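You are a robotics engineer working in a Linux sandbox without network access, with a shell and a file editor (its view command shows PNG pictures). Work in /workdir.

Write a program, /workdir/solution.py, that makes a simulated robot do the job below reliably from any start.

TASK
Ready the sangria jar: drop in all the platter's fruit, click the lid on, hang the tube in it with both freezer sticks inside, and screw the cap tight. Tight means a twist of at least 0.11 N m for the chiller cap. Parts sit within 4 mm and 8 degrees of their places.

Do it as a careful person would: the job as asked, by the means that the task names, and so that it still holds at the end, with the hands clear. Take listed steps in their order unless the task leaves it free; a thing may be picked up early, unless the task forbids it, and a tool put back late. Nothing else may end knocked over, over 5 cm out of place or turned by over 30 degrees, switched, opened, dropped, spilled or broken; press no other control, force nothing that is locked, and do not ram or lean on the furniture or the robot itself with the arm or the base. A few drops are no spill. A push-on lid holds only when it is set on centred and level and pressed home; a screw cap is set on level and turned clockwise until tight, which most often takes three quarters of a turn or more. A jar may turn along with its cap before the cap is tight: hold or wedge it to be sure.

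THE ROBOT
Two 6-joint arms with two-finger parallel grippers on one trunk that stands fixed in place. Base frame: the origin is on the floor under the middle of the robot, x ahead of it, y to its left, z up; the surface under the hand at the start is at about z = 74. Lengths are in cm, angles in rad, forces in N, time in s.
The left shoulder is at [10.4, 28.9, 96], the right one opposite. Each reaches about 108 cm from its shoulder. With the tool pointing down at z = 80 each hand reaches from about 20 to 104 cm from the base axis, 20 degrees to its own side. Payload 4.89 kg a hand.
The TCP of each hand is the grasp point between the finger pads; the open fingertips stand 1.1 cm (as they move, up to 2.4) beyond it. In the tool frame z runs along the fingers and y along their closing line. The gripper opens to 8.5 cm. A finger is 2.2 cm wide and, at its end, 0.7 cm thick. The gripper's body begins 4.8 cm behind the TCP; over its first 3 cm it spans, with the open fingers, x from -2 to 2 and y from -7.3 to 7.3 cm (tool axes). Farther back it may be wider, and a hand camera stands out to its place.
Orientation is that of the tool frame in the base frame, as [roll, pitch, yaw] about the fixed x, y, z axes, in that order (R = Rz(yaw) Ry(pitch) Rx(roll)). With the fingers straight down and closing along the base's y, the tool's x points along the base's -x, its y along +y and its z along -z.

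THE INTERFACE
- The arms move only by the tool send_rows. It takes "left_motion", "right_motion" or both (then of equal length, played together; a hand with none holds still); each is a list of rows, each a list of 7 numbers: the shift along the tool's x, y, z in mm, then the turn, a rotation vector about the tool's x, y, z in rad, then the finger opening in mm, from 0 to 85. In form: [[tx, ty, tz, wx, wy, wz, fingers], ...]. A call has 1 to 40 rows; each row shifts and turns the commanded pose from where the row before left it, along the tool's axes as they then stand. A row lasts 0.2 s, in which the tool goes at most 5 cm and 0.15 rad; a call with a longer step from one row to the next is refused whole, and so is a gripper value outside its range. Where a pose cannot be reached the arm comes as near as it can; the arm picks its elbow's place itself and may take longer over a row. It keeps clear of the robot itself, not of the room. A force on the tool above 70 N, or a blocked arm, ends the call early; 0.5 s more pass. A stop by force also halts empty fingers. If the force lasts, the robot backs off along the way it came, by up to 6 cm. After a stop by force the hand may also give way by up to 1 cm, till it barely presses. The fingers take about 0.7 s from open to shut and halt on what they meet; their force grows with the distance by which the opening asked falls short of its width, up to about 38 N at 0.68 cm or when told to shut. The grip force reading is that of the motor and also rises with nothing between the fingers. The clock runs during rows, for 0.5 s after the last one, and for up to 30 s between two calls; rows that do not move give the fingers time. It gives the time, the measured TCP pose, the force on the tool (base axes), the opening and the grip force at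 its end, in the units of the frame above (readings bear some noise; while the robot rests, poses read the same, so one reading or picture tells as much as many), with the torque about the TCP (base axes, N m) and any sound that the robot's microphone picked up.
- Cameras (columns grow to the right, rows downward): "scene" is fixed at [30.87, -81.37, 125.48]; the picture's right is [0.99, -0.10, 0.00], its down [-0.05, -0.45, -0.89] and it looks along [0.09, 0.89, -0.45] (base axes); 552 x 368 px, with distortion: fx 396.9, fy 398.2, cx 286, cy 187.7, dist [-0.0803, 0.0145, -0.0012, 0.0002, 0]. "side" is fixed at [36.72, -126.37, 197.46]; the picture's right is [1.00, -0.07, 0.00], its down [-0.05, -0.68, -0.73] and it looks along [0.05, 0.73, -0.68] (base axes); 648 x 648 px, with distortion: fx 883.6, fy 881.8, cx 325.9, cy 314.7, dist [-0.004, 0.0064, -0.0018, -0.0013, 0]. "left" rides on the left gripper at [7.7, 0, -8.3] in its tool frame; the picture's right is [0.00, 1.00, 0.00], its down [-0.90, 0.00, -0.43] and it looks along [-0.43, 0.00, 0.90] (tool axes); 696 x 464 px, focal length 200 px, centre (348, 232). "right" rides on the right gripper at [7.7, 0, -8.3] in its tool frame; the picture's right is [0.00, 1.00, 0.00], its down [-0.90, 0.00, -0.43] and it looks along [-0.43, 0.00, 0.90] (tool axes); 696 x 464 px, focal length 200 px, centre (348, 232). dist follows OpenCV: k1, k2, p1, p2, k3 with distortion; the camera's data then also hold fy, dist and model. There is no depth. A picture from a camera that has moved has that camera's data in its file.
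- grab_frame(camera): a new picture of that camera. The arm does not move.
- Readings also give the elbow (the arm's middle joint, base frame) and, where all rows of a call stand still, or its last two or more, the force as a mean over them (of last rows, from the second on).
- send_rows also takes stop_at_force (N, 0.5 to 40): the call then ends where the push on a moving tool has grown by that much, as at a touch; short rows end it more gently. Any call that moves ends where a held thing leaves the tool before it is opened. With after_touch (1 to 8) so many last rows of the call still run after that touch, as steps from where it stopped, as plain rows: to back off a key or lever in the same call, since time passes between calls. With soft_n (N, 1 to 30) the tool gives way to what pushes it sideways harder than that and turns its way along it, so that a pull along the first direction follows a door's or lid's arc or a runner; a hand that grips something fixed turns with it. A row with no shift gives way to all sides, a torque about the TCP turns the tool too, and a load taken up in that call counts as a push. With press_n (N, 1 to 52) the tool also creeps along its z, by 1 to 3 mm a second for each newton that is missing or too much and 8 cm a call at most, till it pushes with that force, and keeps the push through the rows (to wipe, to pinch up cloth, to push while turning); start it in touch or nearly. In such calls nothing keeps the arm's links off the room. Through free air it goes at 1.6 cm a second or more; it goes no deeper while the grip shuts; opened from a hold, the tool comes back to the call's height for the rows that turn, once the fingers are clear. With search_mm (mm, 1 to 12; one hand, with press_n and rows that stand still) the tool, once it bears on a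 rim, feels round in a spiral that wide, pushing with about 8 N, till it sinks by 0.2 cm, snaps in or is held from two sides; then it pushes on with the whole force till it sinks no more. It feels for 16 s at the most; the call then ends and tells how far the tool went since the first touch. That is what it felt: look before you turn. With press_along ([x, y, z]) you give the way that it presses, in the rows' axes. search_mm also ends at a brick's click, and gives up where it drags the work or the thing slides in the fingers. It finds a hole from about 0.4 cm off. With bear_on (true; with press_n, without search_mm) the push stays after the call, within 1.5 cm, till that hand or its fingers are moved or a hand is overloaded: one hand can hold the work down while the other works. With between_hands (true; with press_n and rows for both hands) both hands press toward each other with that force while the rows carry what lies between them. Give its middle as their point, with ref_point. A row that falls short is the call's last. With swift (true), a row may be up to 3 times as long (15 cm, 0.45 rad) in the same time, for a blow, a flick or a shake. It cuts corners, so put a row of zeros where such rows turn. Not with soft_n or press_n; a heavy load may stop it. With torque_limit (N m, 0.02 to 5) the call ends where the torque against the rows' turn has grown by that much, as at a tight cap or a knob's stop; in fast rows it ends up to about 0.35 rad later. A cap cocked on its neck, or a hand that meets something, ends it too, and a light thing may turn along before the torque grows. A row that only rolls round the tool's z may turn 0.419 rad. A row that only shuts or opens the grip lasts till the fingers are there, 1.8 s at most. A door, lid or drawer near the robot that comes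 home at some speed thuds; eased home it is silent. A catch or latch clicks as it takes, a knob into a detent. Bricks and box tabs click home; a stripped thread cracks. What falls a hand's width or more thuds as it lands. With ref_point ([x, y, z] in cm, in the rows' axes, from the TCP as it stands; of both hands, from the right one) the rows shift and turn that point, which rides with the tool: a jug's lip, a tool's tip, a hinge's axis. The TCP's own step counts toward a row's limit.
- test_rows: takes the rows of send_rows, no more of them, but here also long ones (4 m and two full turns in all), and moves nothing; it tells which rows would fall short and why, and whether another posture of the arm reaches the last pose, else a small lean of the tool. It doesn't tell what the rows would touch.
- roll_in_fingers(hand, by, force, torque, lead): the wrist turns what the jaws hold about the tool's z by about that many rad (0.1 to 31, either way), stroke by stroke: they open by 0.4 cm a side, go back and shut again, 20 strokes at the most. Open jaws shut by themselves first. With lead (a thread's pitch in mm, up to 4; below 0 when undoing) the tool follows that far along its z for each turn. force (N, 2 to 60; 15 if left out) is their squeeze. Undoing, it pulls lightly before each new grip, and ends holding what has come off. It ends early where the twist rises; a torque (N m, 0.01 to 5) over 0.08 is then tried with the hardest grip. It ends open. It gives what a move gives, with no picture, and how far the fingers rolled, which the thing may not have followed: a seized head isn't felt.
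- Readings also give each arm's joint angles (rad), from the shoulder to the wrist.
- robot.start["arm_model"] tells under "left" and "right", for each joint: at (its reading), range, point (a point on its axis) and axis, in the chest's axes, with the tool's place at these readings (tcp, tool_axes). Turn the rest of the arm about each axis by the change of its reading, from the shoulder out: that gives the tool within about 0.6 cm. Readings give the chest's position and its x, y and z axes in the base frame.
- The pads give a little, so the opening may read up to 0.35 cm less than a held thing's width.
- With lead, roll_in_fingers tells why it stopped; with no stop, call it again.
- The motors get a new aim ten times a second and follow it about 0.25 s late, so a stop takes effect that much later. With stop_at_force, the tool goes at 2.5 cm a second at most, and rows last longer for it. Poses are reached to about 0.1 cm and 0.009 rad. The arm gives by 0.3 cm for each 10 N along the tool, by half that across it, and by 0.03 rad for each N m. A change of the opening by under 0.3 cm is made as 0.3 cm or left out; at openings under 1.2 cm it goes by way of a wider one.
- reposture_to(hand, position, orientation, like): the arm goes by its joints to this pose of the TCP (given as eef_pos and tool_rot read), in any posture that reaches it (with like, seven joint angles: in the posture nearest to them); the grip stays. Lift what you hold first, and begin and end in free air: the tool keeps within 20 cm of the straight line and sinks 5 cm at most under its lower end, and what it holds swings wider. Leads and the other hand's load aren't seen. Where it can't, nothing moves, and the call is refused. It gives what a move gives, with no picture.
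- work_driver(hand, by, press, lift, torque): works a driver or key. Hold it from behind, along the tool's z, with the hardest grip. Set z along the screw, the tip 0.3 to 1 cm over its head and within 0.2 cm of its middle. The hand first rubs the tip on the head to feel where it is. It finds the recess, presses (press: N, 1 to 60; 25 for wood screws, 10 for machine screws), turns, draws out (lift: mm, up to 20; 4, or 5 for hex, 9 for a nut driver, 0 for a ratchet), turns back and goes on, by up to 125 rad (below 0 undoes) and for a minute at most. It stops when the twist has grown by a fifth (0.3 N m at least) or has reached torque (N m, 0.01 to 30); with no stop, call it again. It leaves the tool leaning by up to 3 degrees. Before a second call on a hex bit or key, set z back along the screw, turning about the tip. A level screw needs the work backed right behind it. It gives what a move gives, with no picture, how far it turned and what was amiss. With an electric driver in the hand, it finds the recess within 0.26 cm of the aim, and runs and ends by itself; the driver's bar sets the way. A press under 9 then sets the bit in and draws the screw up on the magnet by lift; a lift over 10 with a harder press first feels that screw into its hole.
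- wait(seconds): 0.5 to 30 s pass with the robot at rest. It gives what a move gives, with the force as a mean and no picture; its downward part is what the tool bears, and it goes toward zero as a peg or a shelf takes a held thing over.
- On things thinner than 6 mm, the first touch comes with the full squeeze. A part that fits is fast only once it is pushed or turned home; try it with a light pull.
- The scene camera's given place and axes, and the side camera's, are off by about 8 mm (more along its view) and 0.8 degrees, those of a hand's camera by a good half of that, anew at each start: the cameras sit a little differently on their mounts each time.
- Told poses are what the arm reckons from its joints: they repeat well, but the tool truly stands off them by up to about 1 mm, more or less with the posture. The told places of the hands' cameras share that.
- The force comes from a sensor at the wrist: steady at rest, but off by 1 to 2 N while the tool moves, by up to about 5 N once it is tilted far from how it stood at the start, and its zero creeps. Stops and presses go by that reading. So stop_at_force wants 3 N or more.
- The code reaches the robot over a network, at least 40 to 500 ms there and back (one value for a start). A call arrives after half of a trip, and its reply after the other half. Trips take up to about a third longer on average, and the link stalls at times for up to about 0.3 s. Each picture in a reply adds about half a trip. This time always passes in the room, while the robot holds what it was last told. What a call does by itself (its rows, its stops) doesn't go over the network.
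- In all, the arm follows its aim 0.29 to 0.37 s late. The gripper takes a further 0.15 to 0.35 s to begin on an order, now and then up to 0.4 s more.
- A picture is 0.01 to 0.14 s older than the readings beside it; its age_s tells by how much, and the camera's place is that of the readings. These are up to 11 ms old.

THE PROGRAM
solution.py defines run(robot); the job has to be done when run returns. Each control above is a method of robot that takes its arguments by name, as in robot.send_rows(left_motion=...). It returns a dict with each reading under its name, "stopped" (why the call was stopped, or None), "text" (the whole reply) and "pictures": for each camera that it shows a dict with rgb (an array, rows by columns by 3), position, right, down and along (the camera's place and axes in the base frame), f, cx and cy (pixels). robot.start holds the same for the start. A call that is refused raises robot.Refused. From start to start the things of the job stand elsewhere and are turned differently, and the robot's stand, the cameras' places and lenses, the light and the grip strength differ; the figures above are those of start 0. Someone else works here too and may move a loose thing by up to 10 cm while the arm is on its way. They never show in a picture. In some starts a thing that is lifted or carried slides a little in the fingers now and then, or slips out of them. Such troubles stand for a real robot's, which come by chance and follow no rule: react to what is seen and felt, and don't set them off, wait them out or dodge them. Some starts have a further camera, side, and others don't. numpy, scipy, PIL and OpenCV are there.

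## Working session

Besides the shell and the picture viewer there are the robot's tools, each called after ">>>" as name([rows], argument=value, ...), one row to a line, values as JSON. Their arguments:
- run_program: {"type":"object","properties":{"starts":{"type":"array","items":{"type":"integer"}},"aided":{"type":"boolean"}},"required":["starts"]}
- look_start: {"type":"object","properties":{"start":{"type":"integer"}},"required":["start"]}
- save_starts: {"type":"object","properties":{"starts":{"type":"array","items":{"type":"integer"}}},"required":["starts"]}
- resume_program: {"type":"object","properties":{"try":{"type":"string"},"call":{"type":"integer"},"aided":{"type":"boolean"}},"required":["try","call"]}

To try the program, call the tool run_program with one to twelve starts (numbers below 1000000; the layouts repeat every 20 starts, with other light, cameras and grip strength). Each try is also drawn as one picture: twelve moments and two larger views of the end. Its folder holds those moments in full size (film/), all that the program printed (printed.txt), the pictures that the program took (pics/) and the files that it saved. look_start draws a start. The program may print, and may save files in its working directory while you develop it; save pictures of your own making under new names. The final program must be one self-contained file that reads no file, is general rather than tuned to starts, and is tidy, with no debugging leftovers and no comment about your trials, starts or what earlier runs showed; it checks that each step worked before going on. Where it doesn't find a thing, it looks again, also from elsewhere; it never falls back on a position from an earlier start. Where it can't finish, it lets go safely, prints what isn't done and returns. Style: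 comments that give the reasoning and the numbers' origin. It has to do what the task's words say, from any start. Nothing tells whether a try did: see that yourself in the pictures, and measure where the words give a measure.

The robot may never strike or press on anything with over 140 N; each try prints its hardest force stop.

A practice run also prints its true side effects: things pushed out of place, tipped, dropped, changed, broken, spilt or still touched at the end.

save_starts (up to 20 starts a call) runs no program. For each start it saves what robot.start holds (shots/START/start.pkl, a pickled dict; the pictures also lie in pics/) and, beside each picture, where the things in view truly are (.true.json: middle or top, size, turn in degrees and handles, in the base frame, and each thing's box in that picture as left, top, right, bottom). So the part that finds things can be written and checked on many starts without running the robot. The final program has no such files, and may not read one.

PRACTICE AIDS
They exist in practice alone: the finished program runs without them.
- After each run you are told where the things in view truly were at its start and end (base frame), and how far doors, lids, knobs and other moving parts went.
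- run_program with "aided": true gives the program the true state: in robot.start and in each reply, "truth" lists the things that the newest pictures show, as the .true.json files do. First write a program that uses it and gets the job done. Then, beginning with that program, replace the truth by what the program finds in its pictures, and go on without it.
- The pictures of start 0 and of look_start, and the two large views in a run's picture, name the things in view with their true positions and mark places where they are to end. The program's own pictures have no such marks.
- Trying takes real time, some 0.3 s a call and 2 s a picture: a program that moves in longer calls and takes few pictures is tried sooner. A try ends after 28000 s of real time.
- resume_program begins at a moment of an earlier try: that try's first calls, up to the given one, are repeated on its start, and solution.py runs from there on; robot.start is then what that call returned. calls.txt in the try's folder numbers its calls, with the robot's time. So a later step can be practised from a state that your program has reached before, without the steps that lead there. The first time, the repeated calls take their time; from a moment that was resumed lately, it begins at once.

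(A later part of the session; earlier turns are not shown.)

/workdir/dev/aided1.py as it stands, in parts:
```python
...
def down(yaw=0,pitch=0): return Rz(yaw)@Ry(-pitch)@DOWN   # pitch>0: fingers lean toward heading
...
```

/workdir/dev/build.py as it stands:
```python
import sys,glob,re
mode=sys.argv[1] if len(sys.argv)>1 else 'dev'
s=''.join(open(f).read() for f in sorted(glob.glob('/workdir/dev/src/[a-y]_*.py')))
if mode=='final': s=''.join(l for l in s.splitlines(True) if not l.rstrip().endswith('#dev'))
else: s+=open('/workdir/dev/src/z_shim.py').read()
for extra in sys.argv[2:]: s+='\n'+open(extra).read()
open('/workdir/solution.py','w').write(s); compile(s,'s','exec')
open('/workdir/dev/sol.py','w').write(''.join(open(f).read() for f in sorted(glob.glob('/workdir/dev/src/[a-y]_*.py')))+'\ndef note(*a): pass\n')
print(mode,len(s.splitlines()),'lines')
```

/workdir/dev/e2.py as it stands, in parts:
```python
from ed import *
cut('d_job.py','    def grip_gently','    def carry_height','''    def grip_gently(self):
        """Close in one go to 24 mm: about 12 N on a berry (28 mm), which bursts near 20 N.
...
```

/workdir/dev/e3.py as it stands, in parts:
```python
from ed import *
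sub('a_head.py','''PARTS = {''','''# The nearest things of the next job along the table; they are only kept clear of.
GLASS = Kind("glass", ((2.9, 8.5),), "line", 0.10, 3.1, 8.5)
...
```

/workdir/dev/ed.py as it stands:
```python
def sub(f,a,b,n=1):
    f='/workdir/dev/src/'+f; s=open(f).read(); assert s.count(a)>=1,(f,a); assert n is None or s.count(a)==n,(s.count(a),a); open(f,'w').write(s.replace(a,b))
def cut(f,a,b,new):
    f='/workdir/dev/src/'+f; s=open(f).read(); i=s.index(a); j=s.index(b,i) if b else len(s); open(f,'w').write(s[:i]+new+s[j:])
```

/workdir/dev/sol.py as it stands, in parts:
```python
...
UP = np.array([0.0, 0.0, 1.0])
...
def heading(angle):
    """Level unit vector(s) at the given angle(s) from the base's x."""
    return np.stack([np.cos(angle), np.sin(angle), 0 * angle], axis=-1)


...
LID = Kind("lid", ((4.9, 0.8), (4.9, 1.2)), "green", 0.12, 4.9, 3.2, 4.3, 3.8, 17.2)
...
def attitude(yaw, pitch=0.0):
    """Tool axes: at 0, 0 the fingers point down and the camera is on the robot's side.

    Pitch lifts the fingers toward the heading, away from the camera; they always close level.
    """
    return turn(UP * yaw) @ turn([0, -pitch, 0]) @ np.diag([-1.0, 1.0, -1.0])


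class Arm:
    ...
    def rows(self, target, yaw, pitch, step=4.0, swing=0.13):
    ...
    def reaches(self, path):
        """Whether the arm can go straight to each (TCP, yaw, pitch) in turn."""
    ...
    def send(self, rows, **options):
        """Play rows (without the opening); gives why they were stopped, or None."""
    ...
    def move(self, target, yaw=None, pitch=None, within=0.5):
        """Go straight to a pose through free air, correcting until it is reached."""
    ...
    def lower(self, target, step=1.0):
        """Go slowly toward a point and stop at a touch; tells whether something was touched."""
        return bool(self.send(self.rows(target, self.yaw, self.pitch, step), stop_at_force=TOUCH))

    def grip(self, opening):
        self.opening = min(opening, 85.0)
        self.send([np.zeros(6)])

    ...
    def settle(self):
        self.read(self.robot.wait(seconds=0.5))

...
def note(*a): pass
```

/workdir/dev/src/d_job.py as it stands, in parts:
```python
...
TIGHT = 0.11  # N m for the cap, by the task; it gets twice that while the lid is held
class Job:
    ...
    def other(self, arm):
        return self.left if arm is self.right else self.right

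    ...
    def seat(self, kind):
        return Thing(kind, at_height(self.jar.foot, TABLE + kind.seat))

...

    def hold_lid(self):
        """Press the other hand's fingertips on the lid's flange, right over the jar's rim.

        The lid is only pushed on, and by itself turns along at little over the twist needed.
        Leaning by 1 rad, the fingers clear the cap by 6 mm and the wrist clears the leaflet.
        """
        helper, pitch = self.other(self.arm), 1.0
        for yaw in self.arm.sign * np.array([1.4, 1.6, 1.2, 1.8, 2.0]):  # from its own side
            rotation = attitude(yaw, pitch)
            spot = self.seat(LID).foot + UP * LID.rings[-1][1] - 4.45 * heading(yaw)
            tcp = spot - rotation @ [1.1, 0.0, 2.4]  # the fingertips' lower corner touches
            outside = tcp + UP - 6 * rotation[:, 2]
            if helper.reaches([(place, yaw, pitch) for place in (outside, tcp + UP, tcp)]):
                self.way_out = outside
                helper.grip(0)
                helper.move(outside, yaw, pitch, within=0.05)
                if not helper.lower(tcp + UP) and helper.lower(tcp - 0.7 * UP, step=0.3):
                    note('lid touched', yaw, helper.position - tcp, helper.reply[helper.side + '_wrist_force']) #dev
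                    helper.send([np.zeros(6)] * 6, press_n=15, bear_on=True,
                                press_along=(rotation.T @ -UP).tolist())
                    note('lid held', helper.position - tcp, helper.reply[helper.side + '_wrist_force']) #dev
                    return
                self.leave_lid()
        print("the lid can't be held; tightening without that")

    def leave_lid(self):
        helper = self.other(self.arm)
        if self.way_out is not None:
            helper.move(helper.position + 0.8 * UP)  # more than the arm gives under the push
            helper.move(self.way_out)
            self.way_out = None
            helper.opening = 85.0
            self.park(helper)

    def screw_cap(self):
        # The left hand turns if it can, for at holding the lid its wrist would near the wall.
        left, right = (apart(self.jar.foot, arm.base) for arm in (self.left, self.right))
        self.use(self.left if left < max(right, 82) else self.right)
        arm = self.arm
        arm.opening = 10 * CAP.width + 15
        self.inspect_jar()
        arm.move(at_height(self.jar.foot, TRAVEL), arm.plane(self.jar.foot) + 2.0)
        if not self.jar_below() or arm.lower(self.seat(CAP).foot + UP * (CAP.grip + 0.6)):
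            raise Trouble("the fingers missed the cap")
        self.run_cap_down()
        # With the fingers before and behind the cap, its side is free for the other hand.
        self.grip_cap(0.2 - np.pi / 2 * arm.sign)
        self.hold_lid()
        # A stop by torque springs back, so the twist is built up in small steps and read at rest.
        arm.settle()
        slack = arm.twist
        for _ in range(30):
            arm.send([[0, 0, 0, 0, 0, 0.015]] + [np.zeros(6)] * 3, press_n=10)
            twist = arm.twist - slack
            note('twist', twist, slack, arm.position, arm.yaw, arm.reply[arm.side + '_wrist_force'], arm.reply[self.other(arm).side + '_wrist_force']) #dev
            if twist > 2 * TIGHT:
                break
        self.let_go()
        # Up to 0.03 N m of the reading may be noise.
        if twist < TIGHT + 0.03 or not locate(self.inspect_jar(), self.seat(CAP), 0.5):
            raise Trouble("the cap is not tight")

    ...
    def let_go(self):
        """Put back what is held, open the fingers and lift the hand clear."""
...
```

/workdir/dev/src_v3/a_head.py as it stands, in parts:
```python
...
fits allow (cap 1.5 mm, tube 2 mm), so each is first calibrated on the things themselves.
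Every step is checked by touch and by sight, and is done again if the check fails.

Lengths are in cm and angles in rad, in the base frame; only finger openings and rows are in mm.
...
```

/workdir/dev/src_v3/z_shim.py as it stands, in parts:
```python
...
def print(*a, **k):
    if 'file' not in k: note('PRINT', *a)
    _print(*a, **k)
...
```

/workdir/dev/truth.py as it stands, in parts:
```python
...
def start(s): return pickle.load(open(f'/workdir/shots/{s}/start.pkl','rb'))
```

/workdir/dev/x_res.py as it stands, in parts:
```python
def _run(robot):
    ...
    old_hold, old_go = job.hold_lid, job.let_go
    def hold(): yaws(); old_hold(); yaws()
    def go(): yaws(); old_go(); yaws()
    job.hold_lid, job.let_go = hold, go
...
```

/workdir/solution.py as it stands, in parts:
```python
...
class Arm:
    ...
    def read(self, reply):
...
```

```bash
cd /workdir/dev; cat > x_vib.py <<'E'
def _run(robot):
    R = Rotation.from_euler('xyz', robot.start['right_tool_rot']).as_matrix(); down = R.T @ -UP
    def go(rows, **k): return robot.send_rows(right_motion=[[*map(float, x), 0.] for x in rows], **k)
    def watch(tag):
        out = []
        for _ in range(3):
            r = robot.send_rows(left_motion=[[0.] * 7]); out.append((r['right_wrist_force'], r['left_moment'][2]))
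        print(tag, r['right_eef_pos'], out)
    go([[*down * 1.2, 0, 0, 0]] * 4); watch('down 4.8')
    for k in range(4):
        go([[*down * 1.2, 0, 0, 0]]); watch(f'down {6 + 1.2 * k}')
    go([[*down * -9.6, 0, 0, 0]]); watch('touch')
    go([np.zeros(6)] * 6, press_n=8, press_along=down.tolist(), bear_on=True); watch('bear 8')
    go([np.zeros(6)] * 6, press_n=15, press_along=down.tolist(), bear_on=True); watch('bear 15')
E
python build.py dev x_vib.py
```

```text
dev 1377 lines
```

>>> resume_program(try="034_start40", call=432, aided=true)

```text
start 40: the program ran to its end; ended at 821 s after 32 calls; force stops 0; side effects: sg lid is still touched; sg cap is still touched; picture: runs/036_start40/film.png
truly, at the start (base frame, cm): sangria jar middle [31.9, 1.7, 83.0], turned 153.0 degrees; orange chunk middle [40.9, 32.4, 75.7], turned -129.0 degrees; orange chunk middle [49.5, 20.1, 75.7], turned 113.0 degrees; orange chunk middle [55.2, 27.2, 75.7], turned -118.0 degrees; apple chunk middle [41.9, 26.4, 75.7], turned 89.0 degrees; apple chunk middle [47.9, 33.4, 75.7], turned 72.0 degrees; small strawberry middle [42.6, 19.3, 75.9], turned -159.0 degrees; small strawberry middle [48.6, 26.5, 75.9], turned -89.0 degrees; small strawberry middle [54.4, 34.7, 75.9], turned 50.0 degrees; chiller tube middle [56.0, 6.3, 79.3], turned 94.0 degrees; freezer stick middle [54.2, -23.2, 76.4], turned 46.0 degrees; freezer stick middle [46.0, -35.7, 76.4], turned 155.0 degrees; jar lid middle [50.0, -6.4, 75.6], turned 155.0 degrees; chiller cap middle [36.9, -19.9, 75.4], turned 132.0 degrees; leaflet middle [73.9, -10.0, 87.3], turned -88.0 degrees; fruit platter middle [48.5, 26.8, 74.7], turned -86.0 degrees
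truly, at the end (base frame, cm): sangria jar middle [31.9, 1.7, 83.0], turned 153.0 degrees; jar lid middle [31.9, 1.7, 92.8], turned 128.0 degrees; chiller cap middle [31.9, 1.7, 94.7], turned 98.0 degrees; fruit platter middle [48.5, 26.8, 74.7], turned -86.0 degrees; leaflet middle [73.9, -10.0, 87.3], turned -88.0 degrees
down 4.8 [30.84, -4.16, 94.67] [([-3.1, 2.0, 9.9], 0.02), ([-3.0, 1.6, 9.9], 0.0), ([-3.1, 1.8, 10.0], 0.02)]
down 6.0 [30.84, -4.17, 94.66] [([-2.0, 2.0, 19.4], 0.04), ([-4.1, 3.6, 15.0], 0.06), ([-3.7, 1.3, 20.2], 0.05)]
down 7.2 [30.85, -4.2, 94.66] [([-6.3, -4.3, 26.0], 0.09), ([-3.6, 7.1, 14.4], -0.01), ([-1.3, 8.2, 16.9], -0.04)]
down 8.4 [30.86, -4.21, 94.65] [([-1.5, 7.7, 20.4], -0.03), ([-3.7, 5.3, 20.4], 0.0), ([-4.9, 3.4, 20.6], 0.06)]
down 9.6 [30.87, -4.22, 94.64] [([-6.8, -1.8, 27.6], 0.1), ([-3.1, 8.0, 22.4], -0.08), ([-3.7, 3.3, 27.8], 0.04)]
touch [30.85, -4.19, 94.7] [([-3.8, 2.6, -2.6], 0.02), ([-3.6, 2.6, -2.8], 0.02), ([-3.6, 3.0, -2.5], 0.02)]
bear 8 [30.85, -4.2, 94.67] [([-4.5, 3.1, 9.0], 0.01), ([-4.3, 3.2, 8.7], 0.03), ([-4.4, 3.1, 8.9], 0.03)]
bear 15 [30.85, -4.24, 94.67] [([-5.3, 2.3, 13.6], 0.06), ([-2.8, 3.0, 16.3], 0.08), ([-2.5, 7.2, 8.4], -0.01)]
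```

```bash
cd /workdir/dev; python - <<'E'
from ed import *
cut('d_job.py','    def hold_lid(self):','    def leave_lid','''    def hold_lid(self):
        """Rest the other hand's fingertips on the lid's flange; tells whether they got there.

        The lid is only pushed on, and by itself turns along at little over the twist needed.
        Leaning by 1 rad, the fingers clear the cap by 6 mm and the wrist clears the leaflet.
        """
        helper, pitch = self.other(self.arm), 1.0
        flange = self.seat(LID).foot + UP * LID.rings[-1][1]
        for yaw in self.arm.sign * np.array([1.4, 1.6, 1.2, 1.8, 2.0]):  # from its own side
            # The fingertips' lower corner touches just inside the jar's rim, so nothing tips.
            rotation = attitude(yaw, pitch)
            tcp = flange - 4.45 * heading(yaw) - rotation @ [1.1, 0.0, 2.4]
            outside = tcp + UP - 6 * rotation[:, 2]
            if helper.reaches([(place, yaw, pitch) for place in (outside, tcp + UP, tcp)]):
                self.way_out = outside
                helper.grip(0)
                helper.move(outside, yaw, pitch, within=0.05)
                if not helper.lower(tcp + UP) and helper.lower(tcp - 0.7 * UP, step=0.3):
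                    note('lid touched', yaw, helper.position - tcp, helper.reply[helper.side + '_wrist_force']) #dev
                    # By the arm's give, 3 mm more make 8 N: their friction holds some 0.3 N m.
                    helper.send(helper.rows(helper.position - 0.3 * UP, yaw, pitch, step=0.1))
                    note('lid held', helper.position - tcp, helper.reply[helper.side + '_wrist_force']) #dev
                    return True
                self.leave_lid()
        return False

''')
sub('d_job.py','''        self.hold_lid()
''','''        press = {} if self.hold_lid() else {"press_n": 15}  # that at least holds the jar
''')
sub('d_job.py','''[np.zeros(6)] * 3, press_n=10)
            twist = arm.twist - slack
            note('twist', twist,''','''[np.zeros(6)] * 3, **press)
            note('twist', arm.twist - slack,''')
sub('d_job.py','''            if twist > 2 * TIGHT:
                break
        self.let_go()
''','''            if arm.twist - slack > 2 * TIGHT:
                break
        arm.settle()
        twist = arm.twist - slack
        note('twist stays', twist) #dev
        self.let_go()
''')
E
python mkres.py 034_start40; python build.py dev x_res.py
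```

```text
034_start40 call 394 left [31.93, 1.72]
dev 1382 lines
```

>>> resume_program(try="034_start40", call=394, aided=true)

```text
start 40: the program ran to its end; ended at 990 s after 161 calls; force stops 0; side effects: none; picture: runs/037_start40/film.png
truly, at the start (base frame, cm): sangria jar middle [31.9, 1.7, 83.0], turned 153.0 degrees; orange chunk middle [40.9, 32.4, 75.7], turned -129.0 degrees; orange chunk middle [49.5, 20.1, 75.7], turned 113.0 degrees; orange chunk middle [55.2, 27.2, 75.7], turned -118.0 degrees; apple chunk middle [41.9, 26.4, 75.7], turned 89.0 degrees; apple chunk middle [47.9, 33.4, 75.7], turned 72.0 degrees; small strawberry middle [42.6, 19.3, 75.9], turned -159.0 degrees; small strawberry middle [48.6, 26.5, 75.9], turned -89.0 degrees; small strawberry middle [54.4, 34.7, 75.9], turned 50.0 degrees; chiller tube middle [56.0, 6.3, 79.3], turned 94.0 degrees; freezer stick middle [54.2, -23.2, 76.4], turned 46.0 degrees; freezer stick middle [46.0, -35.7, 76.4], turned 155.0 degrees; jar lid middle [50.0, -6.4, 75.6], turned 155.0 degrees; chiller cap middle [36.9, -19.9, 75.4], turned 132.0 degrees; leaflet middle [73.9, -10.0, 87.3], turned -88.0 degrees; fruit platter middle [48.5, 26.8, 74.7], turned -86.0 degrees
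truly, at the end (base frame, cm): sangria jar middle [32.0, 1.7, 83.0], turned 153.0 degrees; orange chunk middle [28.8, 2.0, 75.8], turned 168.0 degrees; orange chunk middle [35.5, 1.3, 76.1], turned -9.0 degrees; orange chunk middle [32.4, 5.0, 76.1], turned 88.0 degrees; apple chunk middle [28.5, -0.3, 76.0], turned -74.0 degrees; apple chunk middle [30.8, -1.7, 76.4], turned -21.0 degrees; small strawberry middle [29.2, 5.0, 76.1], turned -166.0 degrees; small strawberry middle [33.5, -1.1, 76.1], turned -153.0 degrees; small strawberry middle [32.7, 1.8, 76.1], turned 104.0 degrees; chiller tube middle [31.9, 1.7, 90.5], turned 119.0 degrees; freezer stick middle [32.0, 1.7, 92.8], turned 77.0 degrees; jar lid middle [32.0, 1.7, 92.8], turned 125.0 degrees; chiller cap middle [32.0, 1.7, 94.7], turned 92.0 degrees; spritzer glass middle [33.5, -57.5, 78.2], turned -90.0 degrees; spritzer glass middle [44.5, -57.5, 78.2], turned -90.0 degrees; fruit platter middle [48.5, 26.8, 74.7], turned -86.0 degrees
{'jar': 153.0, 'tube': 122.0, 'lid': 128.0, 'cap': 104.0}
{'jar': 154.0, 'tube': 123.0, 'lid': 129.0, 'cap': 100.0}
{'jar': 154.0, 'tube': 123.0, 'lid': 129.0, 'cap': 100.0}
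{'jar': 154.0, 'tube': 122.0, 'lid': 128.0, 'cap': 96.0}
{'jar': 154.0, 'tube': 122.0, 'lid': 128.0, 'cap': 96.0}
trying again: the cap is not tight
{'jar': 154.0, 'tube': 122.0, 'lid': 128.0, 'cap': 96.0}
{'jar': 154.0, 'tube': 122.0, 'lid': 128.0, 'cap': 96.0}
{'jar': 154.0, 'tube': 122.0, 'lid': 129.0, 'cap': 100.0}
{'jar': 154.0, 'tube': 122.0, 'lid': 129.0, 'cap': 100.0}
{'jar': 153.0, 'tube': 119.0, 'lid': 125.0, 'cap': 92.0}
{'jar': 153.0, 'tube': 119.0, 'lid': 125.0, 'cap': 92.0}
True
```

```bash
cd /workdir; d=$(ls -d runs/*_start40 | tail -1); grep "^[0-9]* \(twist\|lid \)" $d/log.txt | cut -c1-130; cd dev; python mkres.py 034_start42; python build.py dev x_res.py
```

```text
787 lid touched 1.40 [ 0.02 -0.    0.08] [-2.3, 2.6, -1.8]
788 lid held [ 0.02 -0.    0.07] [-3.5, 2.5, 7.9]
791 twist 0.05 0.02 [31.9   1.74 96.36] -1.39 [-1.2, 2.1, 12.9] [-2.8, 2.7, 7.6]
793 twist 0.07 0.02 [31.9   1.74 96.35] -1.39 [-1.4, 2.7, 14.4] [-2.6, 2.7, 7.3]
795 twist 0.10 0.02 [31.91  1.74 96.34] -1.41 [-2.1, 3.2, 17.2] [-2.6, 2.4, 7.3]
796 twist 0.19 0.02 [31.91  1.73 96.33] -1.42 [-1.3, 2.6, 14.6] [-2.9, 2.4, 7.1]
798 twist 0.19 0.02 [31.91  1.73 96.32] -1.43 [-1.6, 3.1, 15.2] [-3.5, 2.0, 8.0]
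800 twist 0.25 0.02 [31.91  1.71 96.29] -1.46 [-2.0, -0.2, 14.2] [-3.8, 1.0, 10.2]
801 twist stays 0.08
916 lid touched 1.40 [-0.02  0.03  0.08] [-2.4, 3.1, -0.4]
918 lid held [-0.04  0.01  0.06] [-3.7, 2.1, 7.3]
921 twist 0.08 0.01 [31.96  1.62 97.08] -1.39 [-1.8, 3.3, 14.3] [-2.8, 2.0, 7.2]
923 twist 0.05 0.01 [31.94  1.6  97.  ] -1.40 [-1.3, 2.5, 13.0] [-2.8, 2.0, 7.1]
924 twist 0.05 0.01 [31.94  1.59 96.95] -1.41 [-1.3, 2.9, 13.2] [-2.9, 1.8, 7.1]
926 twist 0.10 0.01 [31.94  1.6  96.91] -1.43 [-2.2, -0.4, 13.5] [-2.7, 2.5, 7.2]
928 twist 0.20 0.01 [31.94  1.61 96.87] -1.45 [-1.6, 0.1, 12.9] [-4.0, -1.7, 10.1]
929 twist 0.20 0.01 [31.98  1.59 96.8 ] -1.46 [-1.5, 0.4, 12.0] [-5.7, -3.4, 10.2]
931 twist 0.13 0.01 [31.96  1.59 96.7 ] -1.48 [-1.8, 0.5, 14.7] [-5.5, 0.0, 6.2]
933 twist 0.07 0.01 [31.96  1.57 96.64] -1.49 [-3.0, -0.3, 14.2] [-1.8, 5.8, 2.0]
934 twist 0.11 0.01 [31.97  1.58 96.58] -1.51 [-2.5, 0.2, 16.1] [-3.5, -2.0, 10.9]
936 twist 0.14 0.01 [31.98  1.61 96.51] -1.52 [-1.2, 0.0, 12.0] [-5.4, -3.9, 9.4]
938 twist 0.11 0.01 [31.98  1.6  96.48] -1.53 [-3.0, -0.1, 13.9] [-2.1, 3.6, 3.3]
939 twist 0.01 0.01 [31.95  1.58 96.44] -1.55 [-3.1, -0.1, 14.8] [0.5, 6.4, 5.5]
941 twist 0.10 0.01 [31.98  1.59 96.35] -1.57 [-2.4, 0.6, 15.7] [-3.7, -2.5, 10.9]
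943 twist 0.08 0.01 [31.98  1.59 96.3 ] -1.58 [-1.0, 1.2, 12.8] [-4.7, -5.0, 10.8]
944 twist 0.04 0.01 [31.97  1.59 96.27] -1.59 [1.1, -0.3, 11.5] [-6.0, -3.7, 8.2]
946 twist 0.01 0.01 [31.99  1.58 96.18] -1.62 [-2.8, 0.5, 15.5] [-2.7, 2.4, 2.9]
948 twist -0.02 0.01 [31.99  1.58 96.13] -1.63 [-0.5, -0.2, 13.7] [-3.7, 1.5, 3.9]
949 twist -0.03 0.01 [31.96  1.58 96.08] -1.65 [-0.6, -0.8, 14.5] [-1.5, 5.2, 3.2]
951 twist -0.09 0.01 [31.98  1.57 96.01] -1.66 [-2.9, 0.3, 16.1] [-0.3, 2.9, 7.6]
952 twist -0.10 0.01 [31.98  1.59 95.95] -1.68 [-2.8, 0.5, 16.5] [-1.2, 0.5, 8.3]
954 twist -0.10 0.01 [31.98  1.61 95.88] -1.69 [-1.3, 0.9, 15.2] [-5.3, -4.9, 11.5]
956 twist -0.01 0.01 [31.98  1.6  95.83] -1.70 [1.0, -0.3, 15.1] [-5.5, -1.9, 6.7]
958 twist 0.14 0.01 [31.98  1.59 95.82] -1.72 [-1.4, -0.3, 13.6] [-4.0, 0.2, 3.7]
959 twist 0.13 0.01 [31.99  1.59 95.8 ] -1.73 [-2.4, -0.1, 14.2] [-3.2, 3.7, 3.2]
961 twist 0.11 0.01 [31.99  1.6  95.78] -1.74 [-3.0, -0.5, 15.7] [-1.8, 6.0, 2.2]
962 twist 0.10 0.01 [31.98  1.58 95.72] -1.76 [0.7, 1.4, 15.1] [-1.9, 4.5, 5.0]
964 twist 0.21 0.01 [31.99  1.59 95.7 ] -1.77 [-1.9, 0.7, 14.8] [-3.9, 0.5, 9.5]
966 twist 0.17 0.01 [31.98  1.6  95.69] -1.79 [0.0, -1.3, 14.8] [-2.0, 6.9, 3.9]
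967 twist 0.28 0.01 [31.99  1.58 95.67] -1.80 [-0.8, 3.3, 14.5] [-5.9, -3.2, 10.1]
969 twist stays 0.24
034_start42 call 403 left [37.98, 0.98]
dev 1382 lines
```

```bash
cd /workdir/dev; sed -i 's/def hold(): yaws(); old_hold(); yaws()/def hold(): yaws(); return old_hold()/; s/def go(): yaws(); old_go(); yaws()/def go(): old_go(); yaws()/' mkres.py; python mkres.py 034_start40; python build.py dev x_res.py
```

```text
034_start40 call 394 left [31.93, 1.72]
dev 1382 lines
```

>>> resume_program(try="034_start40", call=394, aided=true)

```text
start 40: the program ran to its end; ended at 810 s after 56 calls; force stops 0; side effects: none; picture: runs/038_start40/film.png
truly, at the start (base frame, cm): sangria jar middle [31.9, 1.7, 83.0], turned 153.0 degrees; orange chunk middle [40.9, 32.4, 75.7], turned -129.0 degrees; orange chunk middle [49.5, 20.1, 75.7], turned 113.0 degrees; orange chunk middle [55.2, 27.2, 75.7], turned -118.0 degrees; apple chunk middle [41.9, 26.4, 75.7], turned 89.0 degrees; apple chunk middle [47.9, 33.4, 75.7], turned 72.0 degrees; small strawberry middle [42.6, 19.3, 75.9], turned -159.0 degrees; small strawberry middle [48.6, 26.5, 75.9], turned -89.0 degrees; small strawberry middle [54.4, 34.7, 75.9], turned 50.0 degrees; chiller tube middle [56.0, 6.3, 79.3], turned 94.0 degrees; freezer stick middle [54.2, -23.2, 76.4], turned 46.0 degrees; freezer stick middle [46.0, -35.7, 76.4], turned 155.0 degrees; jar lid middle [50.0, -6.4, 75.6], turned 155.0 degrees; chiller cap middle [36.9, -19.9, 75.4], turned 132.0 degrees; leaflet middle [73.9, -10.0, 87.3], turned -88.0 degrees; fruit platter middle [48.5, 26.8, 74.7], turned -86.0 degrees
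truly, at the end (base frame, cm): sangria jar middle [31.9, 1.7, 83.0], turned 156.0 degrees; jar lid middle [31.9, 1.7, 92.8], turned 131.0 degrees; chiller cap middle [31.9, 1.7, 94.7], turned 98.0 degrees; spritzer glass middle [33.5, -57.5, 78.2], turned -90.0 degrees; spritzer glass middle [44.5, -57.5, 78.2], turned -90.0 degrees; fruit platter middle [48.5, 26.8, 74.7], turned -86.0 degrees
{'jar': 153.0, 'lid': 128.0, 'cap': 104.0}
{'jar': 156.0, 'lid': 132.0, 'cap': 99.0}
{'jar': 156.0, 'lid': 131.0, 'cap': 98.0}
True
```

```bash
cd /workdir; d=$(ls -d runs/*_start40 | tail -1); grep "^[0-9]* \(twist\|lid \)" $d/log.txt | cut -c1-130 | head -40; grep "run_cap_down.stroke" $d/log.txt | cut -c1-150
```

```text
784 lid touched 1.40 [0.03 0.04 0.08] [-2.3, 2.7, -1.4]
786 lid held [0.02 0.03 0.06] [-3.5, 2.1, 6.7]
789 twist 0.23 0.03 [31.91  1.68 96.52] -1.38 [1.3, 0.1, -0.5] [-4.1, 1.6, 6.9]
790 twist stays 0.18
707   > #14 screw_cap.run_cap_down.stroke l [31.97, 1.71, 97.06] [3.142, 0.002, 0.431] w 5.28 24.00 F [1.8, 0.6, 9.1] M 0.02  
728   > #19 screw_cap.run_cap_down.stroke l [31.91, 1.67, 96.83] [-3.136, 0.0, 0.436] w 5.20 23.40 F [-1.0, 1.6, 10.0] M 0.03  
750   > #25 screw_cap.run_cap_down.stroke l [31.89, 1.66, 96.58] [3.14, -0.005, 0.436] w 5.25 23.40 F [-1.3, 2.6, 9.0] M 0.04  
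766   > #31 screw_cap.run_cap_down.stroke l [31.89, 1.7, 96.51] [-3.142, -0.005, -2.525] w 5.28 23.30 F [0.5, 0.2, -0.5] M -0.23  STOP stopped in row 
```

```bash
cd /workdir/dev; python - <<'E'
from ed import *
sub('d_job.py','''        # The left hand turns if it can, for at holding the lid its wrist would near the wall.
''','''        # The left hand turns if it reaches: holding the lid would bring its wrist near the wall.
''')
sub('a_head.py','''Every step is checked by touch and by sight, and is done again if the check fails.
''','''One hand works at a time, but for the cap's last twist, when the other one holds the lid.
Every step is checked by touch and by sight, and is done again if the check fails.
''')
E
python build.py final; awk 'length>100{print FILENAME": "FNR": "length}' ../solution.py; grep -n "note(\|#dev\|open(\|pickle\|truth\|start[0-9]" ../solution.py; python - <<'E'
import ast,re
s=open('/workdir/solution.py').read(); t=ast.parse(s)
names=[n.name for n in ast.walk(t) if isinstance(n,(ast.FunctionDef,ast.ClassDef))]
names+=[x.id for n in t.body if isinstance(n,ast.Assign) for x in ast.walk(n.targets[0]) if isinstance(x,ast.Name)]
names+=[a.asname or a.name for n in t.body if isinstance(n,(ast.Import,ast.ImportFrom)) for a in n.names]
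print('unused',[n for n in names if len(re.findall(r'\b'+re.escape(n)+r'\b',s))<2])
for f in ast.walk(t):
    if isinstance(f,ast.FunctionDef):
        st={n.id for n in ast.walk(f) if isinstance(n,ast.Name) and isinstance(n.ctx,ast.Store)}|{a.arg for a in f.args.args}
        ld={n.id for n in ast.walk(f) if isinstance(n,ast.Name) and isinstance(n.ctx,ast.Load)}
        u=st-ld-{'_','self'}
        if u: print(f.name,u)
E
sed -n '/    def grip_cap/,$p' ../solution.py
```

```text
final 1314 lines
unused []
    def grip_cap(self, yaw):
        arm = self.arm
        arm.grip(10 * CAP.width + 15)
        arm.move(at_height(self.jar.foot, arm.position[2]), yaw, within=0.05)
        arm.grip(0)
        if abs(arm.width - CAP.width) > 0.45:
            raise Trouble("the fingers missed the cap")

    def stroke(self, way):
        """Turn the cap by up to 4 rad, clockwise if way is 1; gives how far it went.

        Pressing on it makes the hand follow the thread, and keeps the jar from turning along.
        """
        arm = self.arm
        self.grip_cap(arm.plane(self.jar.foot) + 2.0 * way)
        before = arm.yaw
        stopped = arm.send([[0, 0, 0, 0, 0, 0.1 * way]] * 40, press_n=10,
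                           torque_limit=TIGHT if way > 0 else 5 * TIGHT)
        return before - arm.yaw, bool(stopped)

    def run_cap_down(self):
        turned = 0.0
        for _ in range(9):
            angle, stopped = self.stroke(1)
            turned += angle
            if stopped and turned > np.pi:
                return
            if stopped:  # within half a turn, it is cocked rather than tight: turn it back
                self.stroke(-1)
                turned = 0.0
        raise Trouble("the cap does not run down its thread")

    def hold_lid(self):
        """Rest the other hand's fingertips on the lid's flange; tells whether they got there.

        The lid is only pushed on, and by itself turns along at little over the twist needed.
        Leaning by 1 rad, the fingers clear the cap by 6 mm and the wrist clears the leaflet.
        """
        helper, pitch = self.other(self.arm), 1.0
        flange = self.seat(LID).foot + UP * LID.rings[-1][1]
        for yaw in self.arm.sign * np.array([1.4, 1.6, 1.2, 1.8, 2.0]):  # from its own side
            # The fingertips' lower corner touches just inside the jar's rim, so nothing tips.
            rotation = attitude(yaw, pitch)
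            tcp = flange - 4.45 * heading(yaw) - rotation @ [1.1, 0.0, 2.4]
            outside = tcp + UP - 6 * rotation[:, 2]
            if helper.reaches([(place, yaw, pitch) for place in (outside, tcp + UP, tcp)]):
                self.way_out = outside
                helper.grip(0)
                helper.move(outside, yaw, pitch, within=0.05)
                if not helper.lower(tcp + UP) and helper.lower(tcp - 0.7 * UP, step=0.3):
                    # By the arm's give, 3 mm more make 8 N: their friction holds some 0.3 N m.
                    helper.send(helper.rows(helper.position - 0.3 * UP, yaw, pitch, step=0.1))
                    return True
                self.leave_lid()
        return False

    def leave_lid(self):
        helper = self.other(self.arm)
        if self.way_out is not None:
            helper.move(helper.position + 0.8 * UP)  # more than the arm gives under the push
            helper.move(self.way_out)
            self.way_out = None
            helper.opening = 85.0
            self.park(helper)

    def screw_cap(self):
        # The left hand turns if it reaches: holding the lid would bring its wrist near the wall.
        left, right = (apart(self.jar.foot, arm.base) for arm in (self.left, self.right))
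        self.use(self.left if left < max(right, 82) else self.right)
        arm = self.arm
        arm.opening = 10 * CAP.width + 15
        self.inspect_jar()
        arm.move(at_height(self.jar.foot, TRAVEL), arm.plane(self.jar.foot) + 2.0)
        if not self.jar_below() or arm.lower(self.seat(CAP).foot + UP * (CAP.grip + 0.6)):
            raise Trouble("the fingers missed the cap")
        self.run_cap_down()
        # With the fingers before and behind the cap, its side is free for the other hand.
        self.grip_cap(0.2 - np.pi / 2 * arm.sign)
        press = {} if self.hold_lid() else {"press_n": 15}  # that at least holds the jar
        # A stop by torque springs back, so the twist is built up in small steps and read at rest.
        arm.settle()
        slack = arm.twist
        for _ in range(30):
            arm.send([[0, 0, 0, 0, 0, 0.015]] + [np.zeros(6)] * 3, **press)
            if arm.twist - slack > 2 * TIGHT:
                break
        arm.settle()
        twist = arm.twist - slack
        self.let_go()
        # Up to 0.03 N m of the reading may be noise.
        if twist < TIGHT + 0.03 or not locate(self.inspect_jar(), self.seat(CAP), 0.5):
            raise Trouble("the cap is not tight")

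    # When a step fails

    def let_go(self):
        """Put back what is held, open the fingers and lift the hand clear."""
        arm = self.arm
        if arm.held:
            place, yaw, pitch = self.source
            arm.travel(at_height(place, self.carry_height()), yaw, pitch)
            arm.lower(place - UP)
        arm.release()
        self.leave_lid()
        arm.rise()

    def persist(self, step, *arguments):
        """Try a step until it works, looking again after each failure; tells whether it did."""
        self.searches, self.tried = 0, []
        for attempt in range(8):
            try:
                if attempt:
                    self.let_go()
                    if self.platter is not None:
                        self.take_stock()
                step(*arguments)
                return True
            except (Trouble, self.left.robot.Refused) as trouble:
                print("trying again:", trouble)
        return False


def run(robot):
    job = Job(robot)
    steps = [("finding the things", job.survey), ("the fruit", job.fill),
             ("the lid", job.install, LID), ("the tube", job.install, TUBE),
             ("the freezer sticks", job.install, STICK), ("setting the cap on", job.install, CAP),
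             ("tightening the cap", job.screw_cap)]
    while steps and job.persist(*steps[0][1:]):
        steps.pop(0)
    try:
        job.let_go()
        job.park(job.arm)
    except (Trouble, robot.Refused) as trouble:
        print("the hand could not be parked:", trouble)
    print("not done: " + ", ".join(step[0] for step in steps) if steps else "the jar is ready")
```

```bash
cd /workdir/dev; python mkres.py 028_start24; sed -i 's/^    yaws()$/    old_use = job.use; job.use = lambda arm: old_use(job.right); yaws()/' x_res.py; python build.py dev x_res.py
```

```text
028_start24 call 389 right [55.16, -7.05]
dev 1383 lines
```

>>> resume_program(try="028_start24", call=389, aided=true)

```text
start 24: the program ran to its end; ended at 782 s after 61 calls; force stops 0; side effects: none; picture: runs/039_start24/film.png
truly, at the start (base frame, cm): sangria jar middle [55.1, -7.1, 83.0], turned 50.0 degrees; orange chunk middle [51.2, 39.0, 75.7], turned -131.0 degrees; orange chunk middle [59.4, 26.5, 75.7], turned 111.0 degrees; orange chunk middle [65.3, 33.4, 75.7], turned -120.0 degrees; apple chunk middle [52.0, 33.0, 75.7], turned 87.0 degrees; apple chunk middle [58.2, 39.8, 75.7], turned 70.0 degrees; small strawberry middle [52.5, 25.9, 75.9], turned -161.0 degrees; small strawberry middle [58.7, 32.9, 75.9], turned -91.0 degrees; small strawberry middle [64.8, 40.9, 75.9], turned 48.0 degrees; chiller tube middle [36.9, 5.5, 79.3], turned 7.0 degrees; freezer stick middle [50.8, -20.8, 76.4], turned 109.0 degrees; freezer stick middle [59.6, -31.3, 76.4], turned 32.0 degrees; jar lid middle [38.9, -8.3, 75.6], turned 92.0 degrees; chiller cap middle [40.6, -22.5, 75.4], turned 70.0 degrees; fruit platter middle [58.6, 33.2, 74.7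], turned -88.0 degrees; leaflet middle [79.3, -12.7, 87.3], turned -89.0 degrees
truly, at the end (base frame, cm): sangria jar middle [55.1, -7.1, 83.0], turned 50.0 degrees; jar lid middle [55.1, -7.1, 92.8], turned 45.0 degrees; chiller cap middle [55.1, -7.1, 94.7], turned 17.0 degrees; spritzer glass middle [38.5, -52.5, 78.2], turned -90.0 degrees; spritzer glass middle [49.5, -52.5, 78.2], turned -90.0 degrees; spritzer glass middle [38.5, -63.0, 78.2], turned -90.0 degrees; fruit platter middle [58.6, 33.2, 74.7], turned -88.0 degrees; spritzer glass middle [49.5, -63.0, 78.2], turned -90.0 degrees
{'jar': 50.0, 'lid': 46.0, 'cap': 26.0}
{'jar': 50.0, 'lid': 46.0, 'cap': 22.0}
{'jar': 50.0, 'lid': 45.0, 'cap': 17.0}
True
```

```bash
cd /workdir; d=$(ls -d runs/*_start24 | tail -1); grep "^[0-9]* \(twist\|lid \)" $d/log.txt | cut -c1-130 | head -20; cd dev; python build.py final; cp -r src src_v4; cp ../solution.py final_v4.py
```

```text
746 lid touched -1.40 [-0.08  0.03  0.16] [1.4, 2.5, 2.4]
747 lid held [-0.09  0.05  0.14] [0.9, 2.5, 8.0]
750 twist 0.03 -0.03 [55.11 -7.06 96.57] 1.76 [1.0, 0.7, -0.7] [1.1, 2.6, 8.2]
752 twist 0.07 -0.03 [55.11 -7.06 96.57] 1.74 [1.3, 0.7, -0.5] [1.1, 2.5, 8.2]
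753 twist 0.11 -0.03 [55.11 -7.06 96.57] 1.73 [1.3, 0.6, -0.7] [1.2, 2.6, 8.3]
755 twist 0.13 -0.03 [55.11 -7.06 96.57] 1.71 [1.0, 0.3, -0.7] [1.2, 2.5, 8.0]
757 twist 0.17 -0.03 [55.11 -7.06 96.57] 1.70 [1.3, 0.4, -0.7] [1.5, 2.8, 8.6]
758 twist 0.22 -0.03 [55.11 -7.06 96.57] 1.69 [1.5, 0.3, -0.7] [1.6, 2.7, 8.1]
760 twist 0.23 -0.03 [55.11 -7.06 96.57] 1.68 [1.0, 0.1, -0.8] [2.2, 2.7, 8.2]
761 twist stays 0.18
final 1314 lines
```

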